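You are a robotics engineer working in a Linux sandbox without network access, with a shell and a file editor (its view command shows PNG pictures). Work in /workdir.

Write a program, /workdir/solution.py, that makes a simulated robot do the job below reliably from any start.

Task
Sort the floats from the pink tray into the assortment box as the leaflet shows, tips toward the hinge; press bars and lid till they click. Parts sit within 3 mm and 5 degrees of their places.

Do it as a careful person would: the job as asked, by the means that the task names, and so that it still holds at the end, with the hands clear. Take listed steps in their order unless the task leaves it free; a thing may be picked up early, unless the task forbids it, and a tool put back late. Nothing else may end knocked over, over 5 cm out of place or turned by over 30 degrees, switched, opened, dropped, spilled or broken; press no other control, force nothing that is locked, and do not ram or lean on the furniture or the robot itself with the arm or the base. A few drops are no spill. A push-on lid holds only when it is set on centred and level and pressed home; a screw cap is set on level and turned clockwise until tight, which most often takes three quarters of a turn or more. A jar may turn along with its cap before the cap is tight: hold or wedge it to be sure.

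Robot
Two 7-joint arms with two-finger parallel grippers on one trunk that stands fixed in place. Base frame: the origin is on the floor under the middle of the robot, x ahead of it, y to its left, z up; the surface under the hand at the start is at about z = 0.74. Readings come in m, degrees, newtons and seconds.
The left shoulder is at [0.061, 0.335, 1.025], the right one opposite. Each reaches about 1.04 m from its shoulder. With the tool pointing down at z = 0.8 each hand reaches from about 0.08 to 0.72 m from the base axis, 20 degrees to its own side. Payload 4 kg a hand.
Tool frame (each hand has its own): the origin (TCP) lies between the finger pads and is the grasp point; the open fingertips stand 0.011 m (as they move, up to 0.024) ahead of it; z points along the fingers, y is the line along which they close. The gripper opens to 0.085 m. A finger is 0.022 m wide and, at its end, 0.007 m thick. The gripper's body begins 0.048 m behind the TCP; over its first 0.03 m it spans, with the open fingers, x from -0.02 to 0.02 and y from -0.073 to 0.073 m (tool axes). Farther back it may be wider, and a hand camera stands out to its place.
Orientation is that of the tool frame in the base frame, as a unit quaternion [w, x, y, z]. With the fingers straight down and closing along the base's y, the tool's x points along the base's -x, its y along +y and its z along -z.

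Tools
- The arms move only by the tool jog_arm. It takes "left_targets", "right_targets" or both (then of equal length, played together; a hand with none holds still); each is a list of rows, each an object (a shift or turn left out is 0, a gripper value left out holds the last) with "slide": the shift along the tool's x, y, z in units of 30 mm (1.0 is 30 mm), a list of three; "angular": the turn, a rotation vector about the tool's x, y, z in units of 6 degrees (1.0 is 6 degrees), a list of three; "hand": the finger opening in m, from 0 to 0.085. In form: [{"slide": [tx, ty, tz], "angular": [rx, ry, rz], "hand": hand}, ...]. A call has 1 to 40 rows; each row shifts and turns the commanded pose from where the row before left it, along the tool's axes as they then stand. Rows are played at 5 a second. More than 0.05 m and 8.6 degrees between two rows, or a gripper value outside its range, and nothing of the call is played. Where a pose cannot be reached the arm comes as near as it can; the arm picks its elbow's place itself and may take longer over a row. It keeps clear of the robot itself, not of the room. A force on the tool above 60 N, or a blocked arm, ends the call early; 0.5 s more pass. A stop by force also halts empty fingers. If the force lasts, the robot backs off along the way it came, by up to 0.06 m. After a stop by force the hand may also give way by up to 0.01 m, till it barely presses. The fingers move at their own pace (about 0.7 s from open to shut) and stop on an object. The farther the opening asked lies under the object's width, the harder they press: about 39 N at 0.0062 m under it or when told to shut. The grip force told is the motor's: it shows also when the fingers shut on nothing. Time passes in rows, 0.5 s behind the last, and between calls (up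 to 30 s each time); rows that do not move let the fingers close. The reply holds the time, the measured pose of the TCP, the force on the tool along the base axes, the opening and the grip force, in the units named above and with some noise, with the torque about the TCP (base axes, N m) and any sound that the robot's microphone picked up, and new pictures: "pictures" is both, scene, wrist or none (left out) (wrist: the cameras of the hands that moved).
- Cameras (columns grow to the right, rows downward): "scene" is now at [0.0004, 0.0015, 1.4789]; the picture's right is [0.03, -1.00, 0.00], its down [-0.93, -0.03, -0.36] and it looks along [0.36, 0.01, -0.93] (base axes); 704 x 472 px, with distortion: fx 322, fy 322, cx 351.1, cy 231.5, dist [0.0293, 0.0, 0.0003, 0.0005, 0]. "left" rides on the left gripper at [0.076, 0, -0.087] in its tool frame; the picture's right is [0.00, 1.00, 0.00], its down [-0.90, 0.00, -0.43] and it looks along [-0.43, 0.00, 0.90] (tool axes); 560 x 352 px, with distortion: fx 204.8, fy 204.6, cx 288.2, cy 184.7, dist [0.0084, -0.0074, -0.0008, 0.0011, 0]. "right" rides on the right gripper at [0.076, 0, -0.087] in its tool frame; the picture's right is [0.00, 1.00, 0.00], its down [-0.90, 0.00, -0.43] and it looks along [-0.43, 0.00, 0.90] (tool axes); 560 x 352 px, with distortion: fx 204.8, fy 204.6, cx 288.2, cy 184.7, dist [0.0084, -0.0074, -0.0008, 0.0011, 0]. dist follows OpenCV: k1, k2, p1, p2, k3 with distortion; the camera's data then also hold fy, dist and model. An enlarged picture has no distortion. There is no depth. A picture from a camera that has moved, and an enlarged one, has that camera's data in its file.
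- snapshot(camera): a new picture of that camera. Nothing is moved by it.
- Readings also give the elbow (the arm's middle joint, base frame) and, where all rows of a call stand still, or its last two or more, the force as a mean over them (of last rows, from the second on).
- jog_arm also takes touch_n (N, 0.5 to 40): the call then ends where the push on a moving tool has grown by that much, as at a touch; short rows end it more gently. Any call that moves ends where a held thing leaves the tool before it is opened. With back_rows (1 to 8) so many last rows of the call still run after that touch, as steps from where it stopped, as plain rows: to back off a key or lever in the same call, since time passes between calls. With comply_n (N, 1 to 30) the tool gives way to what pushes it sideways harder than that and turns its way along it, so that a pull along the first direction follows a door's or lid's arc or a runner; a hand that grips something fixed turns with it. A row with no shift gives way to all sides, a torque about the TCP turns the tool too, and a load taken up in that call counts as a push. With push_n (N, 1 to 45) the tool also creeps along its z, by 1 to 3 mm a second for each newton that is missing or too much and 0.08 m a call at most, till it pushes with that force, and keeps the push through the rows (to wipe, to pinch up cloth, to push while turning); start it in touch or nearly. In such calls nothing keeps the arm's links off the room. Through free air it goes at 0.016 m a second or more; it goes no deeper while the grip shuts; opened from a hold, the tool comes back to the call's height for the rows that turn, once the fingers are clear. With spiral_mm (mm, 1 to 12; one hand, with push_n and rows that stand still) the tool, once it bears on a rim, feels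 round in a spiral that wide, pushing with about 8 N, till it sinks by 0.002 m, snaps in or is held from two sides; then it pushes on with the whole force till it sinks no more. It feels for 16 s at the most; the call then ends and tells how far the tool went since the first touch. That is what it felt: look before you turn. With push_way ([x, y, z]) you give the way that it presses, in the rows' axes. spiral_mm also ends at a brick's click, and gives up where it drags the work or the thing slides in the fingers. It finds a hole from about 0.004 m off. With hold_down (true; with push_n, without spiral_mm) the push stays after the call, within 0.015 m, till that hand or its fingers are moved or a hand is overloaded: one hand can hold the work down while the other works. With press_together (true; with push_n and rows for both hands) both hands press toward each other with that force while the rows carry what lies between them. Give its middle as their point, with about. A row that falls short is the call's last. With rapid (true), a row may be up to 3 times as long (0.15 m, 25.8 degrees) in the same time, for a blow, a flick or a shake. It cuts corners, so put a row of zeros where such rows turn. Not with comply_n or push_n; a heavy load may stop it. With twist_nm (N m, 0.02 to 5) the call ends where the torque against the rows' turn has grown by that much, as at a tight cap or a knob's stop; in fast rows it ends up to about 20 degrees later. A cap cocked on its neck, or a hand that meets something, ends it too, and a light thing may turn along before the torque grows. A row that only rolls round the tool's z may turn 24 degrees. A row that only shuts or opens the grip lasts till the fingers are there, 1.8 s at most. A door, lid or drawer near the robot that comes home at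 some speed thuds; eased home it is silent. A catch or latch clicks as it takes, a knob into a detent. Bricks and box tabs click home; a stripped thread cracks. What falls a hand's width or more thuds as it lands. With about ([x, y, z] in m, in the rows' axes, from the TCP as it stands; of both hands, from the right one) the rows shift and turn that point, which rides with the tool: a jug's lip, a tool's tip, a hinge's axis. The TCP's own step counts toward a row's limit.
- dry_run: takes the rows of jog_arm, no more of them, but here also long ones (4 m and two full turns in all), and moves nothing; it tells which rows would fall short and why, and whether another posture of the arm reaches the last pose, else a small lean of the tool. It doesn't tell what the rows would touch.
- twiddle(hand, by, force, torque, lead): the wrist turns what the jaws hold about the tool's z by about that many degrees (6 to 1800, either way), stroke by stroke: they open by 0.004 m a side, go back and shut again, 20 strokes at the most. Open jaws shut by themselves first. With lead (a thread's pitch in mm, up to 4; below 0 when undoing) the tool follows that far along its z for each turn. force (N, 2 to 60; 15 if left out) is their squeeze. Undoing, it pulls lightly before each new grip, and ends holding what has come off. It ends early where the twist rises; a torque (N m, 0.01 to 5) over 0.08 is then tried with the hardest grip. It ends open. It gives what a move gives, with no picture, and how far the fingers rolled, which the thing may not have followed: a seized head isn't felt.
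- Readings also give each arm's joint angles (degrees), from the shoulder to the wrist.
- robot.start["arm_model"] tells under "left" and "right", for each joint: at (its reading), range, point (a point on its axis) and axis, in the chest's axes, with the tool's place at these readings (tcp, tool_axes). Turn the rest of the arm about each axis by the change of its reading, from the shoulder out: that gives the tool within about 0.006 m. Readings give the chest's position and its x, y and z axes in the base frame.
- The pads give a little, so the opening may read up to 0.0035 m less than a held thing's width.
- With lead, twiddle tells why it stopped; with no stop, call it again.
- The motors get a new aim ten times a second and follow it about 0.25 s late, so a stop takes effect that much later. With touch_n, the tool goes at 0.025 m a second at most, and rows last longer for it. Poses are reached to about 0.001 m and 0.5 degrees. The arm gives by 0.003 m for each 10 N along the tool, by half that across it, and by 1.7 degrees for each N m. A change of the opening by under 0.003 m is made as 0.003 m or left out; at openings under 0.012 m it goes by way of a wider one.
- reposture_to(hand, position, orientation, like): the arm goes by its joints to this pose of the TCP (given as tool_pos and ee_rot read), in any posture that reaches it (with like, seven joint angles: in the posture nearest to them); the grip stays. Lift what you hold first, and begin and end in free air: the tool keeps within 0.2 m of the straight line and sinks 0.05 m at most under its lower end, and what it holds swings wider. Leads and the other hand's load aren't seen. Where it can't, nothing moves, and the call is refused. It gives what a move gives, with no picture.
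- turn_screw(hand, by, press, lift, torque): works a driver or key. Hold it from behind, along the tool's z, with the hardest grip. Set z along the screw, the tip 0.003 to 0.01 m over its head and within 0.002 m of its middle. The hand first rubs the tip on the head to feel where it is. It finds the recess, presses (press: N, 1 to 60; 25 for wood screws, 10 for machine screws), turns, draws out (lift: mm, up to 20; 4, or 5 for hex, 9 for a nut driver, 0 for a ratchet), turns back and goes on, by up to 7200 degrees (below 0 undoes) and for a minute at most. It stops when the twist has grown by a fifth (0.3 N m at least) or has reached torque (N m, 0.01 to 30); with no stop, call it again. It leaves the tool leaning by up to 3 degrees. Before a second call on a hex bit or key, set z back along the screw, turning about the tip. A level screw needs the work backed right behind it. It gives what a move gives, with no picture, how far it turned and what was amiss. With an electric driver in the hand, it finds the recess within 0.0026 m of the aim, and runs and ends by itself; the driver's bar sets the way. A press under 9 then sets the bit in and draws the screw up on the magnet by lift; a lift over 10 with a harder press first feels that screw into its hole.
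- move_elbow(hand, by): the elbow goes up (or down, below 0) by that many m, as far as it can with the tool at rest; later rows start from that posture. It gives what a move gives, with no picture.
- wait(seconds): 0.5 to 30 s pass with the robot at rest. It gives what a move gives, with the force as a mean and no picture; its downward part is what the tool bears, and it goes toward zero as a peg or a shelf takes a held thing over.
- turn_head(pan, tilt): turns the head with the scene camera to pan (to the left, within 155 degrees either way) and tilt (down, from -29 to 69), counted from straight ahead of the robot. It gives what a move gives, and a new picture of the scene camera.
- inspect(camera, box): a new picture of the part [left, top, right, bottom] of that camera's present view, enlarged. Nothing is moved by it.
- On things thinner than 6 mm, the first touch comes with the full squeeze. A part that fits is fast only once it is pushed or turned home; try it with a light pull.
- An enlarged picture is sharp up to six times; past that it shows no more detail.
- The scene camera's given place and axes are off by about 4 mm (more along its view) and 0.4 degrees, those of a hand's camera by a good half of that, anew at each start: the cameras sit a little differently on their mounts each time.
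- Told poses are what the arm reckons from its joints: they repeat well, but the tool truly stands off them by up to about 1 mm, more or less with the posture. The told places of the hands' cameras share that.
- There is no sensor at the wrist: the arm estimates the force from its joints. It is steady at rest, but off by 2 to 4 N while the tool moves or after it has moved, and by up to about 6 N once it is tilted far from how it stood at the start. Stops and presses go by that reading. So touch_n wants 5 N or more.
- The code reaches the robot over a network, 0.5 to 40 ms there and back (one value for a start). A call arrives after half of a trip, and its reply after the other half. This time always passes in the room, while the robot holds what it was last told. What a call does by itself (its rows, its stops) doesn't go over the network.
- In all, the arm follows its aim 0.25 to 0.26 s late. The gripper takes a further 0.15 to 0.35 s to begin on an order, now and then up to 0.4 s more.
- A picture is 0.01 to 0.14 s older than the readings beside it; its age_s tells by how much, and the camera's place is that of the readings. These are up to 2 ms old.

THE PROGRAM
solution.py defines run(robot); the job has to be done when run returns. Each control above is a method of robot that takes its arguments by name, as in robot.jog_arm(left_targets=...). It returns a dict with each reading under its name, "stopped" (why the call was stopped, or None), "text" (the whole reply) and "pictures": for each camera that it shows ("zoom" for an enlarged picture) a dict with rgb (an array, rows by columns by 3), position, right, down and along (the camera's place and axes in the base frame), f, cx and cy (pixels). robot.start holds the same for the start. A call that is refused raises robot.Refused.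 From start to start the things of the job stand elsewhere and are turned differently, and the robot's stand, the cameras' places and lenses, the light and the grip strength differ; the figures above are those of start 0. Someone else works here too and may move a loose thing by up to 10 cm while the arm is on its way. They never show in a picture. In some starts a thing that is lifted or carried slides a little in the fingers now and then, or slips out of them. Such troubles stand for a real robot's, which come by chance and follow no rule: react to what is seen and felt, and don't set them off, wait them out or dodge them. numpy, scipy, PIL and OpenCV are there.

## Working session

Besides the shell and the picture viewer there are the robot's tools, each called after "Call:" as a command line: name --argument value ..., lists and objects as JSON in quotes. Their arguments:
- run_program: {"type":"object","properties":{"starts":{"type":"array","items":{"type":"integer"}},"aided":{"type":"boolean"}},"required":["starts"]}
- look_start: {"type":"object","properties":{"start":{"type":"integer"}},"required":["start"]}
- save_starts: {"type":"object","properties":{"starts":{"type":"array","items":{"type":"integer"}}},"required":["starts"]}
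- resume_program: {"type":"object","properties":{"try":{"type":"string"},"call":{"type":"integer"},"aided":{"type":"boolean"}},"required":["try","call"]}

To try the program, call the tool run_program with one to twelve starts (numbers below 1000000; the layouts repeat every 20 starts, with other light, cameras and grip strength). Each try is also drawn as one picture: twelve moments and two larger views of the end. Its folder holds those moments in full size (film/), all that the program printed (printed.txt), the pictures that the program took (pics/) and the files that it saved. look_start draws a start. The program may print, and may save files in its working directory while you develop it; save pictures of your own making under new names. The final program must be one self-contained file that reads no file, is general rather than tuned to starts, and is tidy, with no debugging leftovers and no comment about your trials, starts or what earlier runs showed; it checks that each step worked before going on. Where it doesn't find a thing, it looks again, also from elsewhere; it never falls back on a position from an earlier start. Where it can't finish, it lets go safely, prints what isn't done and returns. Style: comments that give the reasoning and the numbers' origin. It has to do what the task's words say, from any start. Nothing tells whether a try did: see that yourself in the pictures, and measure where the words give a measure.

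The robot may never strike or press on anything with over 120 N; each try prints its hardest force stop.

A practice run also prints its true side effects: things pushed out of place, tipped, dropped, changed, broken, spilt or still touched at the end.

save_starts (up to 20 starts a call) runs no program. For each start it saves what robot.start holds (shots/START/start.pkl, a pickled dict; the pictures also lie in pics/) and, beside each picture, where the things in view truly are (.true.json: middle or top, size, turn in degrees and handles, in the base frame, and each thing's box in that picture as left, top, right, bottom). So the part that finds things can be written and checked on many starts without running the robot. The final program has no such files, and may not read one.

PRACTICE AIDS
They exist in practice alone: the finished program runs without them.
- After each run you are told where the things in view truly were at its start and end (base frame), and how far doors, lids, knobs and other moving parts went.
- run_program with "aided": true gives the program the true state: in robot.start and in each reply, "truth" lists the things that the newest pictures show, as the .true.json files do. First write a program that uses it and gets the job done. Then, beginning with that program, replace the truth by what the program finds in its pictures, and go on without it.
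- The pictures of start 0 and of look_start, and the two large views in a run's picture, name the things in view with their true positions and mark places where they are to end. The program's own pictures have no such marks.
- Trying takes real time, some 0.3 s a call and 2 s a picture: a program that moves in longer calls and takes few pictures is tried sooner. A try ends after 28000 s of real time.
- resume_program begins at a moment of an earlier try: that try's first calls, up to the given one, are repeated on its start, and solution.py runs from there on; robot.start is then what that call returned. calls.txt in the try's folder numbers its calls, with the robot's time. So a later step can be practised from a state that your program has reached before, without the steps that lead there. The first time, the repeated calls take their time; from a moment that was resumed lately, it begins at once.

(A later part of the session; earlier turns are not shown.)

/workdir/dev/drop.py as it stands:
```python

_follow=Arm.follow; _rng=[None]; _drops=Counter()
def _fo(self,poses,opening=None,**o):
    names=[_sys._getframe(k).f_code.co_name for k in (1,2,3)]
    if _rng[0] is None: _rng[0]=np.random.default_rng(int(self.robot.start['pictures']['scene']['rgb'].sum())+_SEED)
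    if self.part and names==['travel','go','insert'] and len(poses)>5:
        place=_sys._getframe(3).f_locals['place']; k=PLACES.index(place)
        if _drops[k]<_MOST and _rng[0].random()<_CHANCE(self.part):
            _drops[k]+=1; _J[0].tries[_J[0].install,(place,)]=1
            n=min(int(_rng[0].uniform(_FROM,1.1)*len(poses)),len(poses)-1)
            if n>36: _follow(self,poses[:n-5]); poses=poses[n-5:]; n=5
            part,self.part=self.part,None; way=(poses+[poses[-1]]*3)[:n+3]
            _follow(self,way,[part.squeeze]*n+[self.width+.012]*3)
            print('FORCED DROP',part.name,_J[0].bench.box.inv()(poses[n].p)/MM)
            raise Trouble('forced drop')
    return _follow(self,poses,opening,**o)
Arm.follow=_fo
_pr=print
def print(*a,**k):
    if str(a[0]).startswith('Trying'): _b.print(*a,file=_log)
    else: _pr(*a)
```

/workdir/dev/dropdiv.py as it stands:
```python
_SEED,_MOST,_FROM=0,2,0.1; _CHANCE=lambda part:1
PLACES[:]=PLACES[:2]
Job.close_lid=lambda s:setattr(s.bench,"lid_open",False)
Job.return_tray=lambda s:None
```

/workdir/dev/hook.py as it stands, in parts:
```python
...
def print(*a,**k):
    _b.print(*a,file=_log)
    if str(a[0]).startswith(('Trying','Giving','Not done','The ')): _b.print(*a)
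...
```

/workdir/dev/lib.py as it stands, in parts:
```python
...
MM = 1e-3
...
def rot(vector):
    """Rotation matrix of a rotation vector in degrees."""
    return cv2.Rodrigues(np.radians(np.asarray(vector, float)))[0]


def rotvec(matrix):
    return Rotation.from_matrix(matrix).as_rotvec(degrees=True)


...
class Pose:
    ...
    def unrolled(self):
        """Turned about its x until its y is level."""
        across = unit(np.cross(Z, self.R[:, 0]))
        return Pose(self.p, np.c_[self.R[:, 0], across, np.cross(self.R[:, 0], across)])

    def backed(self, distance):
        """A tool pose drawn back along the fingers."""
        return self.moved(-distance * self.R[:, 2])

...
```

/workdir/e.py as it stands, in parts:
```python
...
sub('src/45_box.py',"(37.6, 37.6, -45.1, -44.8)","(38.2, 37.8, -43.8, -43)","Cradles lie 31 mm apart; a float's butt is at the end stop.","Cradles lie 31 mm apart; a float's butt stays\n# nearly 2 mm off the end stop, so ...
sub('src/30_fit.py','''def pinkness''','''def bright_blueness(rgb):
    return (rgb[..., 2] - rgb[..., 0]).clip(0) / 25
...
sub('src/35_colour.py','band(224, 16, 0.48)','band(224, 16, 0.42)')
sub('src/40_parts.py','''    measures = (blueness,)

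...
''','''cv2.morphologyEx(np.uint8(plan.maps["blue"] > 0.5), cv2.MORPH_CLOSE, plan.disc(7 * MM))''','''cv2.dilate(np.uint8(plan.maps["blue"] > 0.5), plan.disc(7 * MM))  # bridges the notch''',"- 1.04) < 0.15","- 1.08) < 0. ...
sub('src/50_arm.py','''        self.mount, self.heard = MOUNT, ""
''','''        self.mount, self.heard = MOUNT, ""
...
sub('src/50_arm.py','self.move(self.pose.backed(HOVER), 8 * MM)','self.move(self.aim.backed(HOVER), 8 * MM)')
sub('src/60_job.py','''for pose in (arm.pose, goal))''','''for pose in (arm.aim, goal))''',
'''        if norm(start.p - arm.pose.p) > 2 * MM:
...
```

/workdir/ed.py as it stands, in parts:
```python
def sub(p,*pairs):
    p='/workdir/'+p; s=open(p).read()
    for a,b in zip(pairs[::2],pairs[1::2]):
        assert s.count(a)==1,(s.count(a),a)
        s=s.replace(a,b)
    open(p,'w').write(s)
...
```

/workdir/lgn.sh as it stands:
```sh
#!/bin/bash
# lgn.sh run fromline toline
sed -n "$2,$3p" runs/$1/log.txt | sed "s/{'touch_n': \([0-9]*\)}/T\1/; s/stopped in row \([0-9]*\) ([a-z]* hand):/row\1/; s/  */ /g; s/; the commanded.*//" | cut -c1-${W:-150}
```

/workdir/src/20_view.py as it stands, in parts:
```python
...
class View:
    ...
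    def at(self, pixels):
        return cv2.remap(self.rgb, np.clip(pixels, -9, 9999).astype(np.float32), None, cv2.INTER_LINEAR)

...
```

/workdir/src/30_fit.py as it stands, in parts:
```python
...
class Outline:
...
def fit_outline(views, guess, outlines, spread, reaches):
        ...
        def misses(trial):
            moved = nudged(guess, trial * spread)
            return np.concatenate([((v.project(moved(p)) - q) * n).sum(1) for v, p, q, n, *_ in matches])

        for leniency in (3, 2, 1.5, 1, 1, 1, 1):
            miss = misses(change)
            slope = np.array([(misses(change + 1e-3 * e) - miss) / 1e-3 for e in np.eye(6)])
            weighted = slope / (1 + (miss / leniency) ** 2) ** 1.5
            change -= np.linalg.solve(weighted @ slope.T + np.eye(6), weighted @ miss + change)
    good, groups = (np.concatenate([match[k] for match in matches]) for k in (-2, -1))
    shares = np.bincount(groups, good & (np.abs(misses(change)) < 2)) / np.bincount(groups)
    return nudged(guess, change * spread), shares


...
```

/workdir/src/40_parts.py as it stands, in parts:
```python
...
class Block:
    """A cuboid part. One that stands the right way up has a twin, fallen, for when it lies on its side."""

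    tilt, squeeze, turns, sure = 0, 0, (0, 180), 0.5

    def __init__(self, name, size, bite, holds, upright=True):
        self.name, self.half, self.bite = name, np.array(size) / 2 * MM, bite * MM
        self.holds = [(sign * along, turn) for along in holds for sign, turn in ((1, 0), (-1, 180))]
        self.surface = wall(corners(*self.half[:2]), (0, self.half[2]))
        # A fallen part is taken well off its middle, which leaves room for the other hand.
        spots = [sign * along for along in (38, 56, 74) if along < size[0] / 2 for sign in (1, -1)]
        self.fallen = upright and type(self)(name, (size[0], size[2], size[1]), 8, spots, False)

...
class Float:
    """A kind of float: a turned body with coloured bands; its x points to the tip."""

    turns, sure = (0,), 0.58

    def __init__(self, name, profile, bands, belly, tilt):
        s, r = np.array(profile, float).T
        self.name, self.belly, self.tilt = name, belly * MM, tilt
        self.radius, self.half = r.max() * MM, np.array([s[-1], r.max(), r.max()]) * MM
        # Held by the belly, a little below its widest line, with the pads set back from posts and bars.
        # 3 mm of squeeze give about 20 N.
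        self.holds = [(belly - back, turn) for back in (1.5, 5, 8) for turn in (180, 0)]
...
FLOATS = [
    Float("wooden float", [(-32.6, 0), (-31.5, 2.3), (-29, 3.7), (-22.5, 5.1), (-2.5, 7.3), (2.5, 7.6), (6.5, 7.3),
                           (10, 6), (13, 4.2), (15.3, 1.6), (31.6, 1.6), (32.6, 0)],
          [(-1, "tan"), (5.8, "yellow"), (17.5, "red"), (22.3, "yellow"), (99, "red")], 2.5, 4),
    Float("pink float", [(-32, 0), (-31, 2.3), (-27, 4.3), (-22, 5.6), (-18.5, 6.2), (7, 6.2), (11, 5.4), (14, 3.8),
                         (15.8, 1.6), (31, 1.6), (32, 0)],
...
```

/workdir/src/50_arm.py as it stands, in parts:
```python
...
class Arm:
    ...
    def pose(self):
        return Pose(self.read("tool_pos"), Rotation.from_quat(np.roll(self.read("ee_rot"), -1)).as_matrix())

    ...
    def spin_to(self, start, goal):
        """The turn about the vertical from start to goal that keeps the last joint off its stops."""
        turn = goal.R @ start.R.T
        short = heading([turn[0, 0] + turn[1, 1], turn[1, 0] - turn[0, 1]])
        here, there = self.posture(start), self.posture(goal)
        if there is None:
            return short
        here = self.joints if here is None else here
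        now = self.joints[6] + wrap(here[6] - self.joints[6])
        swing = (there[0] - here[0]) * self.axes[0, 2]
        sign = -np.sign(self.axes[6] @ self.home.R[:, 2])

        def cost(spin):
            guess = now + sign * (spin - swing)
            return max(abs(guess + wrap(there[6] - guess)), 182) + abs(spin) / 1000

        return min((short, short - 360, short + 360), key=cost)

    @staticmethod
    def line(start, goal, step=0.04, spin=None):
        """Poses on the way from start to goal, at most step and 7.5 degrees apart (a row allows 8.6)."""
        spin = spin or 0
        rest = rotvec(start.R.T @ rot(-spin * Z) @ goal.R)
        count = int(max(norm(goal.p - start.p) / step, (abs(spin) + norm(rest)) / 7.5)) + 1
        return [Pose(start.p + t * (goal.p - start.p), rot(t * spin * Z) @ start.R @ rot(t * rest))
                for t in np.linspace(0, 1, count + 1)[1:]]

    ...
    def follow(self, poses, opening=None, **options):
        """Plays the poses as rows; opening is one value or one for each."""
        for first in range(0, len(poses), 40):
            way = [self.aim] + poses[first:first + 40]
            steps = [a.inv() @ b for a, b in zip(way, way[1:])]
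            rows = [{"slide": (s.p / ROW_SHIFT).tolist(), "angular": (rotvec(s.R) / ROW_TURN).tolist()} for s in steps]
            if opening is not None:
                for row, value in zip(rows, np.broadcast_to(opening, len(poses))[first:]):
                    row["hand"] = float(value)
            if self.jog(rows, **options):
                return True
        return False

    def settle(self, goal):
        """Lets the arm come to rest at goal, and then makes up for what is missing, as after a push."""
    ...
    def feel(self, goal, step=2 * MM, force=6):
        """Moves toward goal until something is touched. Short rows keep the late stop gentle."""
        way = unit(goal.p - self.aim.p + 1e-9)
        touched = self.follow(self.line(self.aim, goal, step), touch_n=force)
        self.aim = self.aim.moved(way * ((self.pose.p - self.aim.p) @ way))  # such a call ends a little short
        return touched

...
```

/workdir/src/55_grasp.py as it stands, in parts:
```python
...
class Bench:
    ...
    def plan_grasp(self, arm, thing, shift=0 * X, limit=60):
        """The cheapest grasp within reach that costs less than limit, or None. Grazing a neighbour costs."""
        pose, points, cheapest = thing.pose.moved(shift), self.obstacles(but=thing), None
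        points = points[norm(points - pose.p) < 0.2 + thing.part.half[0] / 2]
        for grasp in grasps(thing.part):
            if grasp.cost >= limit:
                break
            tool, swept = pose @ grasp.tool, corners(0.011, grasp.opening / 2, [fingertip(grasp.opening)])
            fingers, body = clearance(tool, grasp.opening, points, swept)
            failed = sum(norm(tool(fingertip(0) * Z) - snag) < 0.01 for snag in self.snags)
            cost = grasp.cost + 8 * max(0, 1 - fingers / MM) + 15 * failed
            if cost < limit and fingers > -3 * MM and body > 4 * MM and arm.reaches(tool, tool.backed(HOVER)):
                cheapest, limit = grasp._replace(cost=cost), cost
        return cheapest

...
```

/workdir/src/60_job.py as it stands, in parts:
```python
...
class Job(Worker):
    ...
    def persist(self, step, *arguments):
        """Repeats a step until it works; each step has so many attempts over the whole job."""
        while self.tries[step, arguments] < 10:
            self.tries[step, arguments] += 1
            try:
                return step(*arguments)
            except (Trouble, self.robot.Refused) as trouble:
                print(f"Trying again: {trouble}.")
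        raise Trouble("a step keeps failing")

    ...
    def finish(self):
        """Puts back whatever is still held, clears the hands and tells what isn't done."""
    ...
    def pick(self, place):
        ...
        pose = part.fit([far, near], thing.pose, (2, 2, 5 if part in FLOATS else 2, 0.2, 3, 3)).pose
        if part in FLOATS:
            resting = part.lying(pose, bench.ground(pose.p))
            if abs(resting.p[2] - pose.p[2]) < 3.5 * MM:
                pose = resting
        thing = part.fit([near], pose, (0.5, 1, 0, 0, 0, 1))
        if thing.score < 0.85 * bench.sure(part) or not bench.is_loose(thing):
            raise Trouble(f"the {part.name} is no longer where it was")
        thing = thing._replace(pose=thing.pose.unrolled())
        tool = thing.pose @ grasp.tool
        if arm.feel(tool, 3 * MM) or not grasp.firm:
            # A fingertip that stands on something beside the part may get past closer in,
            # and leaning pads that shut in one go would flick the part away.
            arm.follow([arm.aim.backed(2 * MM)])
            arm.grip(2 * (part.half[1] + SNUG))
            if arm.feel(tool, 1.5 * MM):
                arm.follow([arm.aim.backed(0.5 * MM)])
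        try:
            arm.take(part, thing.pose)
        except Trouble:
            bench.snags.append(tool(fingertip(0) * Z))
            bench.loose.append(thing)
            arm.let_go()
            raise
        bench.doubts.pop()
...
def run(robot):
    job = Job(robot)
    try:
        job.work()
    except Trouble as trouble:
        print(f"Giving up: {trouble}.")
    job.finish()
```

```bash
cd /workdir && cat > br.sh <<'E'
#!/bin/bash
# brief log
grep -nE "FORCED|Trying|grasp|dragplan|hand_over|put_back|^  load|^== |fit pick|seen \+ .*divider\*" runs/$1/log.txt | grep -v "${X:-^$}" | sed 's/np.float64//; s/  */ /g; s/ d (.*) err/ err/; s/Trying again/!/; s/#[0-9]* real.*//' | awk '/fit pick/{k++; if(k%2)next} {print}' | cut -c1-${W:-125} | sed -n "${2:-1},${3:-999}p"
E
chmod +x br.sh; X="== " ./br.sh 027_start8 1 45
```

```text
47: grasp ('(30.0 0.0 25.5|180.0 0.0 0.0)', 15, True, 0.0)
52: fit pick long divider (472.3 -194.9 761.6|0.2 0.0 -180.0) 1.00 err [0.3 0.1 0.6] 0
60:FORCED DROP long divider [58.9 11.9 85.2]
61:!: forced drop.
70: seen + long divider* (431.5 -98.1 769.3|-1.4 8.4 129.9) 0.64 err [-11.5 12.9 -2.7] 0
77: seen + short divider* (442.5 -110.1 768.1|-4.6 -1.3 130.6) 0.72 err [-29.5 124.9 7.1] -49
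85: seen + long divider* (446.3 -111.6 765.5|-6.3 4.4 129.4) 1.00 err [ 3.3 -0.6 -6.5] -0
88: seen + long divider* (445.9 -111.4 766.1|-6.2 4.2 129.4) 1.00 err [ 2.9 -0.4 -5.9] -0
96: seen + long divider* (444.9 -112.7 770.5|-2.4 2.6 131.0) 0.90 err [ 1.9 -1.7 -1.5] 1
99: grasp ('(38.0 0.0 22.8|180.0 0.0 0.0)', 39, True, 0.0)
103: fit pick long divider* (442.9 -110.7 771.4|-4.6 3.6 130.2) 0.95 err [-0.1 0.3 -0.6] 0
108: - hand_over 
110: load (-37.9 -0.1 23.1|180.0 0.2 -0.1) change (0.2 0.1 -0.2|0.0 -0.2 0.1)
128:FORCED DROP long divider [-29.9 -0.2 86.6]
129:!: forced drop.
153: grasp ('(30.0 0.0 25.5|180.0 0.0 0.0)', 15, True, 0.0)
157: fit pick long divider (420.0 -30.7 756.0|0.2 0.2 -91.4) 1.00 err [-0. -0.7 -0. ] -0
169: load (-30.3 0.2 25.1|-180.0 0.2 -0.2) change (-0.2 -0.2 -0.0|0.0 0.1 0.0)
187: grasp ('(-16.0 0.0 25.5|180.0 0.0 0.0)', 15, True, 0.0)
192: fit pick short divider (472.3 -235.3 761.2|-0.1 -0.0 179.9) 1.00 err [ 0.3 -0.3 0.2] -0
201:FORCED DROP short divider [ 67.2 35.4 123.4]
202:!: forced drop.
222: seen + short divider* (428.2 -80.5 759.5|-8.5 -0.9 171.6) 1.00 err [ 7.2 -1.5 -12.5] -0
230: seen + short divider* (422.0 -78.9 771.7|-3.2 3.0 171.7) 0.98 err [ 1. 0.1 -0.3] -0
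231: grasp ('(38.0 0.0 22.8|180.0 0.0 0.0)', 39, True, 0.0)
235: fit pick short divider* (421.6 -79.3 771.2|-4.2 3.1 171.8) 0.94 err [ 0.6 -0.3 -0.8] -0
240: - hand_over 
242: load (-38.4 0.2 23.0|179.6 -0.5 -0.7) change (-0.1 -0.2 -0.1|-0.0 -0.5 0.3)
262:!: row 1 steps farther than a row can; nothing moved.
267:!: row 1 steps farther than a row can; nothing moved.
272:!: row 1 steps farther than a row can; nothing moved.
277:!: row 1 steps farther than a row can; nothing moved.
282:!: row 1 steps farther than a row can; nothing moved.
287:!: row 1 steps farther than a row can; nothing moved.
292:!: row 1 steps farther than a row can; nothing moved.
297:!: row 1 steps farther than a row can; nothing moved.
302:!: row 1 steps farther than a row can; nothing moved.
307:!: row 1 steps farther than a row can; nothing moved.
312:!: row 1 steps farther than a row can; nothing moved.
```

```bash
cd /workdir && ./lgn.sh 027_start8 108 127; echo; ./lgn.sh 027_start8 240 268; echo;  X="== " ./br.sh 027_start2 1 22
```

```text
 - hand_over #48 real 78
 view v018_measure_load
 load (-37.9 -0.1 23.1|180.0 0.2 -0.1) change (0.2 0.1 -0.2|0.0 -0.2 0.1)
 elbow [38.7, 33.5, 1.2, 106.4, 5.7, 40.1, 88.5] [0.4173, -0.08, 0.8265] 91.5
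 jog#51 r 3 t93 [413.2 -76.3 894. ] y131 w26.9 g28 F [ 2.4 0.5 -0.4] j [38 26 0 88] 
 jog#52 r 40 t101 [ 430. -215. 893.4] y-128 w26.9 g28 F [-0.1 1.3 -2. ] j [ 30 51 56 -90] 
 jog#53 r 11 t104 [ 432.3 -216.5 866.5] y-180 w26.9 g29 F [-0.3 -0.2 -0.8] j [ 24 50 61 -101] 
 jog#54 l 25 t110 [ 500.1 -146.6 903.2] y0 w23.1 g0 F [-1.4 -1.2 0.5] j [30 42 0 19] 
 jog#55 l 13 T6 t113 [ 500.2 -181.8 868.1] y0 w23.1 g0 F [-2.4 -1.7 1.5] j [32 47 -1 20] 
 jog#56 l 1 t114 [ 500.1 -182.1 868.5] y-0 w3.6 g24 F [-3.3 -2.4 0.7] j [32 47 -2 21] 
 jog#57 l 1 t115 [ 500.1 -182.1 868.4] y-0 w3.6 g24 F [-3.4 -2.6 0.9] j [32 47 -2 21] 
 jog#58 r 1 t116 [ 432.4 -216. 866.5] y-180 w30.8 g0 F [ 0.7 0.9 -0.1] j [ 24 50 61 -102] 
 jog#59 r 5 t117 [ 432.6 -240.9 891.7] y-180 w30.8 g0 F [ 0.4 1.7 -1.2] j [ 21 48 64 -103] 
 elbow [-9.0, 33.3, 14.3, 115.5, -54.2, 67.5, -119.1] [0.4332, -0.2407, 0.8923] 119.7
 jog#61 r 40 t128 [ 405.2 -509.8 1038.8] y81 w30.8 g0 F [ 2.1 1.6 -1.9] j [-34 8 -6 110] 
 jog#62 r 8 t130 [ 401.1 -549.8 1060.8] y120 w30.8 g0 F [ 1.8 1.1 -0.1] j [-40 13 -9 150] 
 jog#63 l 2 t131 [ 500. -148.4 900.6] y0 w2.7 g24 F [-1.1 -1.3 0.3] j [30 42 0 19] 
 jog#64 l 10 t134 [420.7 -30.2 873.6] y0 w2.7 g24 F [-0.6 -0.6 1. ] j [ 61 38 28 -27] 
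 - insert 0 long divider #64 real 126
 jog#65 l 14 t138 [421.2 -0.4 829.2] y89 w14.8 g0 F [-1.1 -0.8 1. ] j [ 71 45 48 -97] 

 - hand_over #124 real 228
 view v034_measure_load
 load (-38.4 0.2 23.0|179.6 -0.5 -0.7) change (-0.1 -0.2 -0.1|-0.0 -0.5 0.3)
 jog#126 r 40 t251 [ 420.2 -180.8 856.9] y-94 w27.2 g29 F [ 0.3 2.8 -1.6] j [ 38 53 45 -79] 
 jog#127 r 15 t255 [ 432. -215.6 867.1] y180 w27.2 g29 F [-1.2 1. -1. ] j [ 21 46 56 -104] 
 jog#128 l 40 t263 [475. -42.2 925.3] y135 w22.8 g0 F [-0.8 -0.3 0. ] j [ 32 49 18 -141] 
 jog#129 l 9 t266 [ 487.5 -146. 902.1] y180 w22.8 g0 F [-2.1 0.5 1.3] j [ 41 41 17 -154] 
 jog#130 l 2 t266 [ 487.5 -145.9 901.7] y180 w22.8 g0 F [-2. 0.6 1.4] j [ 41 41 17 -154] 
 jog#131 l 2 t267 [ 486.9 -146.4 903.4] y180 w22.8 g0 F [-0.5 -1.6 1.2] j [ 42 41 18 -154] 
 jog#132 l 13 T6 t271 [ 487.1 -181.7 868.5] y180 w22.8 g0 F [-1. 1.2 2.3] j [ 44 46 16 -153] 
 jog#133 l 1 t272 [ 486.9 -182.1 868.7] y180 w2.7 g24 F [-0.3 -0.6 1.8] j [ 44 46 16 -153] 
 jog#134 l 1 t272 [ 486.9 -182.4 868.6] y180 w2.7 g24 F [-0.6 -2. 2.7] j [ 44 46 16 -153] 
 jog#135 r 1 t274 [ 432.2 -216. 867. ] y180 w30.8 g0 F [ 0.9 0.4 -1.5] j [ 22 47 56 -104] 
 jog#136 r 5 t275 [ 431.9 -240.7 892. ] y180 w30.8 g0 F [-0.1 0.9 -1.1] j [ 19 44 58 -105] 
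 elbow [-4.9, 33.3, 19.8, 116.2, -55.9, 69.1, -117.8] [0.4319, -0.2405, 0.8919] 277.2
 jog#138 r 40 t286 [ 405.4 -503.5 1036.3] y76 w30.8 g0 F [ 1.4 2.3 -1.1] j [-28 7 0 104] 
 jog#139 r 9 t288 [ 400.9 -549.4 1061.7] y120 w30.8 g0 F [ 0.5 0.9 -0.7] j [-35 13 -3 152] 
 jog#140 r 2 t289 [ 400.9 -549.4 1061.8] y120 w30.8 g0 F [ 0.6 1. -0.7] j [-35 13 -3 152] 
 jog#141 r 2 t290 [ 399.8 -550.2 1059.7] y120 w30.8 g0 F [ 1.4 0.6 -1.1] j [-35 13 -3 152] 
 jog#142 l 1 t291 [ 486.7 -166.6 882.6] y180 w2.7 g24 F [-0.2 -2.1 -0.3] j [ 43 44 17 -154] 
 jog#143 l 40 t294 [ 472.4 -137.4 882.8] y103 w2.7 g24 F [-0.3 -0.6 -0.6] j [ 36 79 14 -147] 
 jog#144 l 17 t294 [ 472.4 -137.4 882.8] y103 w2.7 g24 F [-0.3 -0.6 -0.6] j [ 36 79 14 -147] 
Trying again: row 1 steps farther than a row can; nothing moved.
== install 1 short divider #144 real 282
 - insert 1 short divider #144 real 282
 jog#145 l 35 t295 [ 472.2 -136.6 882.7] y103 w2.7 g24 F [-1. -0.8 -0.2] j [ 36 79 14 -147] 
 jog#146 l 8 t295 [ 472.2 -136.6 882.7] y103 w2.7 g24 F [-1. -0.8 -0.2] j [ 36 79 14 -147] 
Trying again: row 1 steps farther than a row can; nothing moved.
== install 1 short divider #146 real 283

56: grasp ('(30.0 0.0 25.5|180.0 0.0 0.0)', 15, True, 0.0)
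60: fit pick long divider (471.8 -94.3 761.4|-0.0 0.0 -179.8) 1.00 err [-0.2 0.7 0.4] 0
69:FORCED DROP long divider [ -55.7 -165.5 85.9]
70:!: forced drop.
113: grasp ('(-60.0 -0.0 25.5|0.0 180.0 0.0)', 9, True, 4.8)
120: fit pick long divider (470.9 8.1 754.0|-0.2 -0.0 -176.7) 0.81 err [-0.1 0.1 1. ] 0
128:FORCED DROP long divider [-31.2 -30.3 86.8]
129:!: forced drop.
138: seen + short divider* (479.2 85.2 761.8|-6.4 5.5 133.8) 0.80 err [ 7.2 220.2 0.8] -46
146: seen + short divider* (480.4 83.0 767.3|-5.5 8.4 133.0) 0.80 err [ 8.4 218. 6.3] -46
153: seen + long divider* (498.6 62.3 773.1|-8.1 7.2 133.2) 1.00 err [-1.4 0.3 3.1] -0
170: seen + long divider* (500.6 61.3 770.0|-4.5 10.1 132.6) 0.98 err [ 0.6 -0.7 0. ] -1
171: grasp ('(-74.0 -0.0 22.8|0.0 180.0 0.0)', 39, True, 9.0)
175: fit pick long divider* (499.6 62.4 771.0|-6.5 11.1 133.0) 0.86 err [-0.4 0.4 1. ] -0
181:!: the fingers have not caught the long divider.
190: seen + short divider* (478.3 88.5 761.0|-5.8 5.1 139.4) 0.80 err [ 6.3 223.5 -0. ] -40
198: seen + short divider* (479.5 86.4 766.6|-4.4 10.0 138.3) 0.84 err [ 7.5 221.4 5.6] -41
205: seen + long divider* (501.1 67.9 769.5|-8.5 7.9 138.1) 1.00 err [0.1 0.9 0.5] -0
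224: seen + long divider* (500.9 67.4 768.9|-5.5 7.8 139.1) 0.96 err [-0.1 0.4 -0.1] 1
225: grasp ('(-74.0 -0.0 22.8|0.0 180.0 0.0)', 39, True, (11.1))
229: fit pick long divider* (500.5 67.6 769.1|-6.3 8.1 138.6) 0.81 err [-0.5 0.6 0.1] 0
234:!: the right arm was stopped: stopped in row 1 (right hand): the held thing left the tool; the commanded pose is now the 
```

```bash
cd /workdir && W=110 ./lgn.sh 027_start2 176 180; W=110 ./lgn.sh 027_start2 230 233;  X="== " ./br.sh 027_start2 23 34; echo S0;  X="== \|seen" ./br.sh 027_start0 1 50
```

```text
 jog#77 r 11 T6 t150 [547.5 12.8 804.2] y-46 w38.9 g0 F [-1.1 1.5 -0.3] j [ 48 52 19 -78] 
 jog#78 r 1 t151 [547.5 12.7 804.3] y-46 w0.0 g36 F [-1.5 1. -0.5] j [ 48 52 19 -78] 
 jog#79 r 1 t152 [547.4 12.7 804.2] y-46 w0.0 g36 F [-1.4 1. -0.6] j [ 48 52 19 -78] 
 jog#80 r 1 t153 [547.4 12.7 804.3] y-46 w3.6 g0 F [-1.6 0.9 -0.6] j [ 48 52 19 -78] 
 jog#81 r 5 t155 [543.9 16.3 839.3] y-46 w4.1 g0 F [-1.6 0.5 -1. ] j [ 49 49 19 -78] 
 jog#101 r 12 T6 t192 [554.4 21.5 801.3] y-41 w38.9 g0 F [-0.4 0.6 -0.5] j [ 36 53 -4 -86] 
 jog#102 r 1 t193 [554.3 21.3 801.5] y-41 w0.0 g36 F [-1.5 0.5 -1.1] j [ 36 53 -4 -86] row1 the held thing lef
 jog#103 r 1 t194 [554.2 21.2 802.2] y-41 w4.1 g0 F [-1.4 1. -2.3] j [ 36 53 -4 -86] 
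 jog#104 r 5 t196 [551.4 24.5 836.6] y-41 w4.1 g0 F [-0.6 0.4 0.1] j [ 36 50 -4 -85] 
243: seen + long divider* (509.9 92.9 756.0|-7.3 4.5 149.5) 0.76 err [ -1.1 3.9 -10. ] 1
251: seen + long divider* (512.0 88.4 765.7|-3.8 13.6 147.8) 0.97 err [ 1. -0.6 -0.3] -0
253: grasp ('(-74.0 -0.0 22.8|0.0 180.0 0.0)', 30, True, (28.1))
257: fit pick long divider* (510.5 88.8 765.8|-5.6 14.2 148.3) 0.88 err [-0.5 -0.2 -0.2] 0
262:!: the right arm was stopped: stopped in row 1 (right hand): the held thing left the tool; the commanded pose is now the 
266:!: the right arm was stopped: stopped in row 1 (right hand): the held thing left the tool; the commanded pose is now the 
275: seen + short divider* (525.3 95.1 758.6|-9.3 -3.1 150.9) 0.80 err [ 53.3 230.1 -2.4] -29
282: seen + long divider* (515.9 97.6 763.4|-7.9 3.7 150.3) 0.78 err [-0.1 0.6 -1.6] 1
289: seen + long divider* (517.2 97.9 763.9|-10.9 2.0 149.9) 1.00 err [ 1.2 0.9 -1.1] 0
294: seen + short divider* (495.8 115.9 749.6|-4.2 1.9 152.3) 0.88 err [ 23.8 250.9 -11.4] -28
323: seen + long divider* (516.2 97.0 764.4|-8.2 3.8 150.2) 1.00 err [ 0.2 -0. -0.6] 1
324: grasp ('(-38.0 -0.0 22.8|0.0 180.0 0.0)', 30, True, (3.7))
S0
65: grasp ('(30.0 0.0 25.5|180.0 0.0 0.0)', 15, True, 0.0)
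69: fit pick long divider (422.5 -94.6 762.7|-0.1 -0.0 179.9) 1.00 err [0.5 0.4 1.7] -0
77:FORCED DROP long divider [118.6 3.9 85.7]
78:!: forced drop.
123: grasp ('(38.0 0.0 22.8|180.0 0.0 0.0)', 39, True, 0.0)
127: fit pick long divider* (381.0 -67.9 767.7|5.5 13.2 -131.7) 0.99 err [0. 0.1 0.7] 0
133:!: the right arm was stopped: stopped in row 3 (right hand): the held thing left the tool; the commanded pose is now the 
181: grasp ('(-38.0 -0.0 22.8|0.0 180.0 0.0)', 39, True, (3.5))
186: fit pick long divider* (388.9 -74.6 766.7|6.4 10.5 -136.3) 0.95 err [0.9 0.4 0.7] -0
191:!: the right arm was stopped: stopped in row 1 (right hand): the held thing left the tool; the commanded pose is now the 
236: grasp None
238: dragplan ('(399.9 -86.5 790.9|159.7 -83.1 -0.0)', array([ 6.9, -9.8, 0. ]))
244:!: there was no room to take the long divider.
293: grasp ('(-74.0 0.0 22.8|180.0 0.0 0.0)', 30, True, (30.4))
297: fit pick long divider* (405.7 -89.6 756.1|-7.7 -1.5 -152.2) 0.63 err [0.7 0.4 0.1] -0
305:!: the right arm was stopped: stopped in row 1 (right hand): the held thing left the tool; the commanded pose is now the 
358: grasp ('(-38.0 -0.0 22.8|0.0 180.0 0.0)', 39, True, (1.0))
362: fit pick long divider* (405.3 -89.0 756.2|-7.6 -2.7 -151.7) 0.90 err [ 0.3 -0. 1.2] 0
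367:!: the right arm was stopped: stopped in row 1 (right hand): the held thing left the tool; the commanded pose is now the 
422: grasp ('(-56.0 -0.0 22.8|0.0 180.0 0.0)', 39, True, (5.0))
426: fit pick long divider* (410.1 -95.9 756.2|-6.3 -1.2 -152.4) 0.91 err [1.1 0.1 0.2] -0
436:!: the fingers have not caught the long divider.
490: grasp ('(-38.0 -0.0 22.8|0.0 180.0 0.0)', 39, True, (16.0))
494: fit pick long divider* (410.3 -95.2 756.3|-7.4 1.7 -152.3) 0.98 err [1.3 0.8 0.3] -0
499:!: the right arm was stopped: stopped in row 1 (right hand): the held thing left the tool; the commanded pose is now the 
555: grasp ('(-74.0 0.0 22.8|180.0 0.0 0.0)', 39, True, (10.0))
559: fit pick long divider* (412.5 -98.8 755.8|-6.3 -1.8 -152.7) 0.66 err [ 0.5 0.2 -0.2] 0
569:!: the fingers have not caught the long divider.
648: grasp ('(-38.0 -0.0 22.8|0.0 180.0 0.0)', 39, True, (16.0))
652: fit pick long divider* (414.3 -96.2 755.9|-7.0 1.8 -152.3) 0.67 err [ 3.3 1.8 -0.1] -0
661:!: the right arm was stopped: stopped in row 3 (right hand): the held thing left the tool; the commanded pose is now the 
```

```bash
cd /workdir && echo S11;  X="== \|seen" ./br.sh 027_start11 1 50; echo S17;  X="== " ./br.sh 027_start17 1 50
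```

```text
S11
64: grasp ('(30.0 0.0 25.5|180.0 0.0 0.0)', 15, True, 0.0)
68: fit pick long divider (372.3 -95.0 761.9|-0.0 -0.0 180.0) 1.00 err [0.3 0. 0.9] -0
76:FORCED DROP long divider [102.7 -0.7 85.8]
77:!: forced drop.
117: grasp ('(-38.0 -0.0 22.8|0.0 180.0 0.0)', 39, True, 1.0)
121: fit pick long divider* (345.8 -65.3 753.9|11.3 5.2 157.7) 0.38 err [ -9.2 0.7 -16.1] -0
122:!: the long divider is no longer where it was.
169: grasp ('(-38.0 -0.0 22.8|0.0 180.0 0.0)', 39, True, 1.0)
173: fit pick long divider* (355.0 -66.6 770.5|5.9 -16.1 156.7) 1.00 err [-0. -0.6 0.5] 0
179:!: the fingers have not caught the long divider.
223: grasp ('(38.0 0.0 22.8|180.0 0.0 0.0)', 39, True, (0.0))
227: fit pick long divider* (349.5 -80.1 768.9|4.8 -14.9 159.3) 1.00 err [ 0.5 -0.1 0.9] 0
232:!: the right arm was stopped: stopped in row 1 (right hand): the held thing left the tool; the commanded pose is now the 
283: grasp ('(-38.0 -0.0 22.8|0.0 180.0 0.0)', 39, True, (1.0))
287: fit pick long divider* (347.8 -86.6 768.3|4.5 -17.8 164.9) 1.00 err [-0.2 -0.6 0.3] 0
294:!: the fingers have not caught the long divider.
350: grasp ('(-56.0 -0.0 22.8|0.0 180.0 0.0)', 39, True, (5.0))
354: fit pick long divider* (346.9 -88.7 758.8|0.4 2.3 174.4) 0.90 err [0.9 0.3 0.8] -1
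359:!: the right arm was stopped: stopped in row 1 (right hand): the held thing left the tool; the commanded pose is now the 
426: grasp ('(-56.0 -0.0 22.8|0.0 180.0 0.0)', 33, True, (6.8))
432: fit pick long divider* (348.0 -80.4 758.9|-0.2 2.0 -179.6) 0.88 err [ 0. -0.4 0.9] -1
438:!: the fingers have not caught the long divider.
501: grasp None
503: dragplan ('(343.8 -66.1 777.8|132.3 -122.1 -0.0)', array([-49.8, -4. , 0. ]))
511:!: there was no room to take the long divider.
534: grasp None
536: dragplan ('(320.9 -61.3 768.4|130.9 -123.6 -0.0)', array([-25. , -1.4, 0. ]))
544:!: there was no room to take the long divider.
566: grasp ('(74.0 0.0 22.8|180.0 0.0 0.0)', 39, True, (8.0))
570: fit pick long divider* (297.4 -62.6 742.1|0.1 -0.3 -176.4) 0.77 err [0.4 0.4 1.1] -0
575:!: the right arm was stopped: stopped in row 1 (right hand): the held thing left the tool; the commanded pose is now the 
S17
57: grasp ('(30.0 0.0 25.5|180.0 0.0 0.0)', 15, True, 0.0)
61: fit pick long divider (472.1 -145.2 762.0|-0.5 -0.0 -179.9) 1.00 err [ 0.1 -0.2 1. ] 0
69:FORCED DROP long divider [83.1 -6.5 87.1]
70:!: forced drop.
80: seen + short divider* (453.8 -59.3 749.5|-10.3 11.2 -169.0) 0.57 err [-18.2 125.7 -11.5] 11
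114: grasp ('(30.0 0.0 25.5|180.0 0.0 0.0)', 15, True, 0.0)
120: fit pick long divider (423.6 -45.0 777.2|-16.0 -1.6 -172.3) 0.95 err [ 0.6 -1. -0.8] -0
129:FORCED DROP long divider [-13.7 -7.8 122.3]
130:!: forced drop.
139: seen + long divider* (467.2 33.2 761.3|0.2 15.4 116.9) 1.00 err [ 0.2 -0.8 0.3] 0
145: seen + long divider* (466.9 32.9 760.2|-0.9 13.4 117.4) 0.99 err [-0.1 -1.1 -0.8] 0
155: seen + long divider* (467.2 33.3 760.9|0.2 13.3 118.5) 0.97 err [ 0.2 -0.7 -0.1] 1
173: seen + long divider* (466.7 33.2 760.5|-1.0 13.8 117.2) 0.99 err [-0.3 -0.8 -0.5] 0
174: grasp ('(-38.0 -0.0 22.8|0.0 180.0 0.0)', 39, True, 1.0)
178: fit pick long divider* (466.9 33.6 760.4|-1.1 13.8 117.1) 0.97 err [-0.1 -0.4 -0.6] 0
186:!: the fingers have not caught the long divider.
240: grasp ('(78.0 0.0 18.0|166.3 0.0 -68.9)', 15, False, (33.7))
```

```bash
cd /workdir && python3 - <<'E'
from ed import *
sub('src/50_arm.py',
"""        spin = spin or 0
        rest = rotvec(start.R.T @ rot(-spin * Z) @ goal.R)
""","""        rest = rotvec(goal.R @ rot(spin * Z) @ start.R.T)
""",
"rot(t * spin * Z) @ start.R @ rot(t * rest))","rot(t * rest) @ start.R @ rot(-t * spin * Z))",
"step=0.04, spin=None):","step=0.04, spin=0):",
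'''        """The turn about the vertical from start to goal that keeps''','''        """The turn about the fingers (seen from above) from start to goal that keeps''',
"""        for first in range(0, len(poses), 40):
""","""        for first in range(0, len(poses), 40):
            if first and len(self.line(self.aim, poses[first], 0.044)) > 1:
                self.settle(poses[first - 1])
""")
sub('src/20_view.py',
"""        return cv2.remap(self.rgb, np.clip""","""        if not pixels.size:
            return np.zeros((*pixels.shape[:2], 3))
        return cv2.remap(self.rgb, np.clip""")
sub('src/30_fit.py',
"""    shares = np.bincount(groups, good & (np.abs(misses(change)) < 2)) / np.bincount(groups)
""","""    fitting = good & (np.abs(misses(change)) < 2)
    shares = np.array([fitting[groups == k].sum() / max(1, np.sum(groups == k)) for k in range(len(pairs))])
""")
sub('src/40_parts.py',
"""    tilt, squeeze, turns, sure = 0, 0, (0, 180), 0.5
""","""    tilt, turns, sure = 0, (0, 180), 0.5
""",
"""        # A fallen part is taken well""","""        # A strip lying flat offers only its thin edges: it is pinched lightly, and from as far down as can be.
        self.flat = size[2] < 5
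        self.squeeze = self.flat * (size[1] - 3.5) * MM
        # A fallen part is taken well""",
"    turns, sure = (0,), 0.58","    turns, sure, flat = (0,), 0.58, False")
sub('src/60_job.py',
"""        tool = thing.pose @ grasp.tool
        if arm.feel""","""        tool = (thing.pose @ grasp.tool).backed(-7 * MM * part.flat)
        if arm.feel""",
"            if arm.feel(tool, 1.5 * MM):\n","            if arm.feel(tool, 1.5 * MM) and not part.flat:\n",
"""        thing = thing._replace(pose=thing.pose.unrolled())
""","""        if part in FLOATS or abs(thing.pose.R[2, 1]) < 0.1:
            thing = thing._replace(pose=thing.pose.unrolled())
""",
"""            except (Trouble, self.robot.Refused) as trouble:
                print(f"Trying""","""            except (Trouble, self.robot.Refused, ValueError) as trouble:  # the last from a degenerate fit
                print(f"Trying""",
"""        print(f"Giving up: {trouble}.")
    job.finish()""","""        print(f"Giving up: {trouble}.")
    finally:
        job.finish()""")
sub('src/55_grasp.py',"- snag) < 0.01 for","- snag) < 0.012 for")
E
./mk.sh dev/hook.py dev/drop.py dev/dropdiv.py; awk 'length>120' src/*.py; W=140 ./lgn.sh 027_start11 504 510;  X="== \|seen" ./br.sh 027_start2 18 26
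```

```text
 jog#215 r 4 t392 [344.2 -66.6 812.6] y-86 w0.0 g33 F [-1. -0.3 0.7] j [ 55 31 17 -112] 
 jog#216 r 21 T6 t396 [344.3 -66. 783.5] y-86 w0.0 g33 F [0.4 2.7 0.6] j [ 53 35 15 -110] row18 touch 
 jog#217 r 13 {'push_n': 6, 'comply_n': 15} t399 [296.2 -69.5 774.9] y-86 w0.0 g31 F [1.6 0.9 5.1] j [ 58 33 14 -112] 
 jog#218 r 5 t400 [294.3 -70.3 807.8] y-86 w0.0 g33 F [-0.9 -0.9 0.8] j [ 61 28 17 -115] 
 jog#219 r 2 t401 [294.5 -70.3 807.5] y-86 w0.0 g33 F [-0.9 -0.8 0.8] j [ 61 29 17 -115] 
 jog#220 r 2 t402 [296.8 -69.2 810.8] y-86 w0.0 g33 F [-1. -0.3 0.6] j [ 61 28 18 -115] 
 seen + long divider* (294.1 -70.9 752.6|5.4 -55.8 -167.2) 0.85 err [-51.9 -5.9 2.6] -0
266:!: the right arm was stopped: stopped in row 1 (right hand): the held thing left the tool; the commanded pose is now the 
324: grasp ('(-38.0 -0.0 22.8|0.0 180.0 0.0)', 30, True, (3.7))
328: fit pick long divider* (515.6 97.4 764.6|-9.1 4.0 150.3) 1.00 err [-0.4 0.4 -0.4] 1
333: - hand_over 
335: load (-37.8 -0.1 22.6|-0.1 179.7 0.4) change (-0.1 -0.1 -0.2|-0.0 0.1 -0.1)
352:!: row 1 steps farther than a row can; nothing moved.
357:!: row 1 steps farther than a row can; nothing moved.
362:!: row 1 steps farther than a row can; nothing moved.
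367:!: row 1 steps farther than a row can; nothing moved.
```

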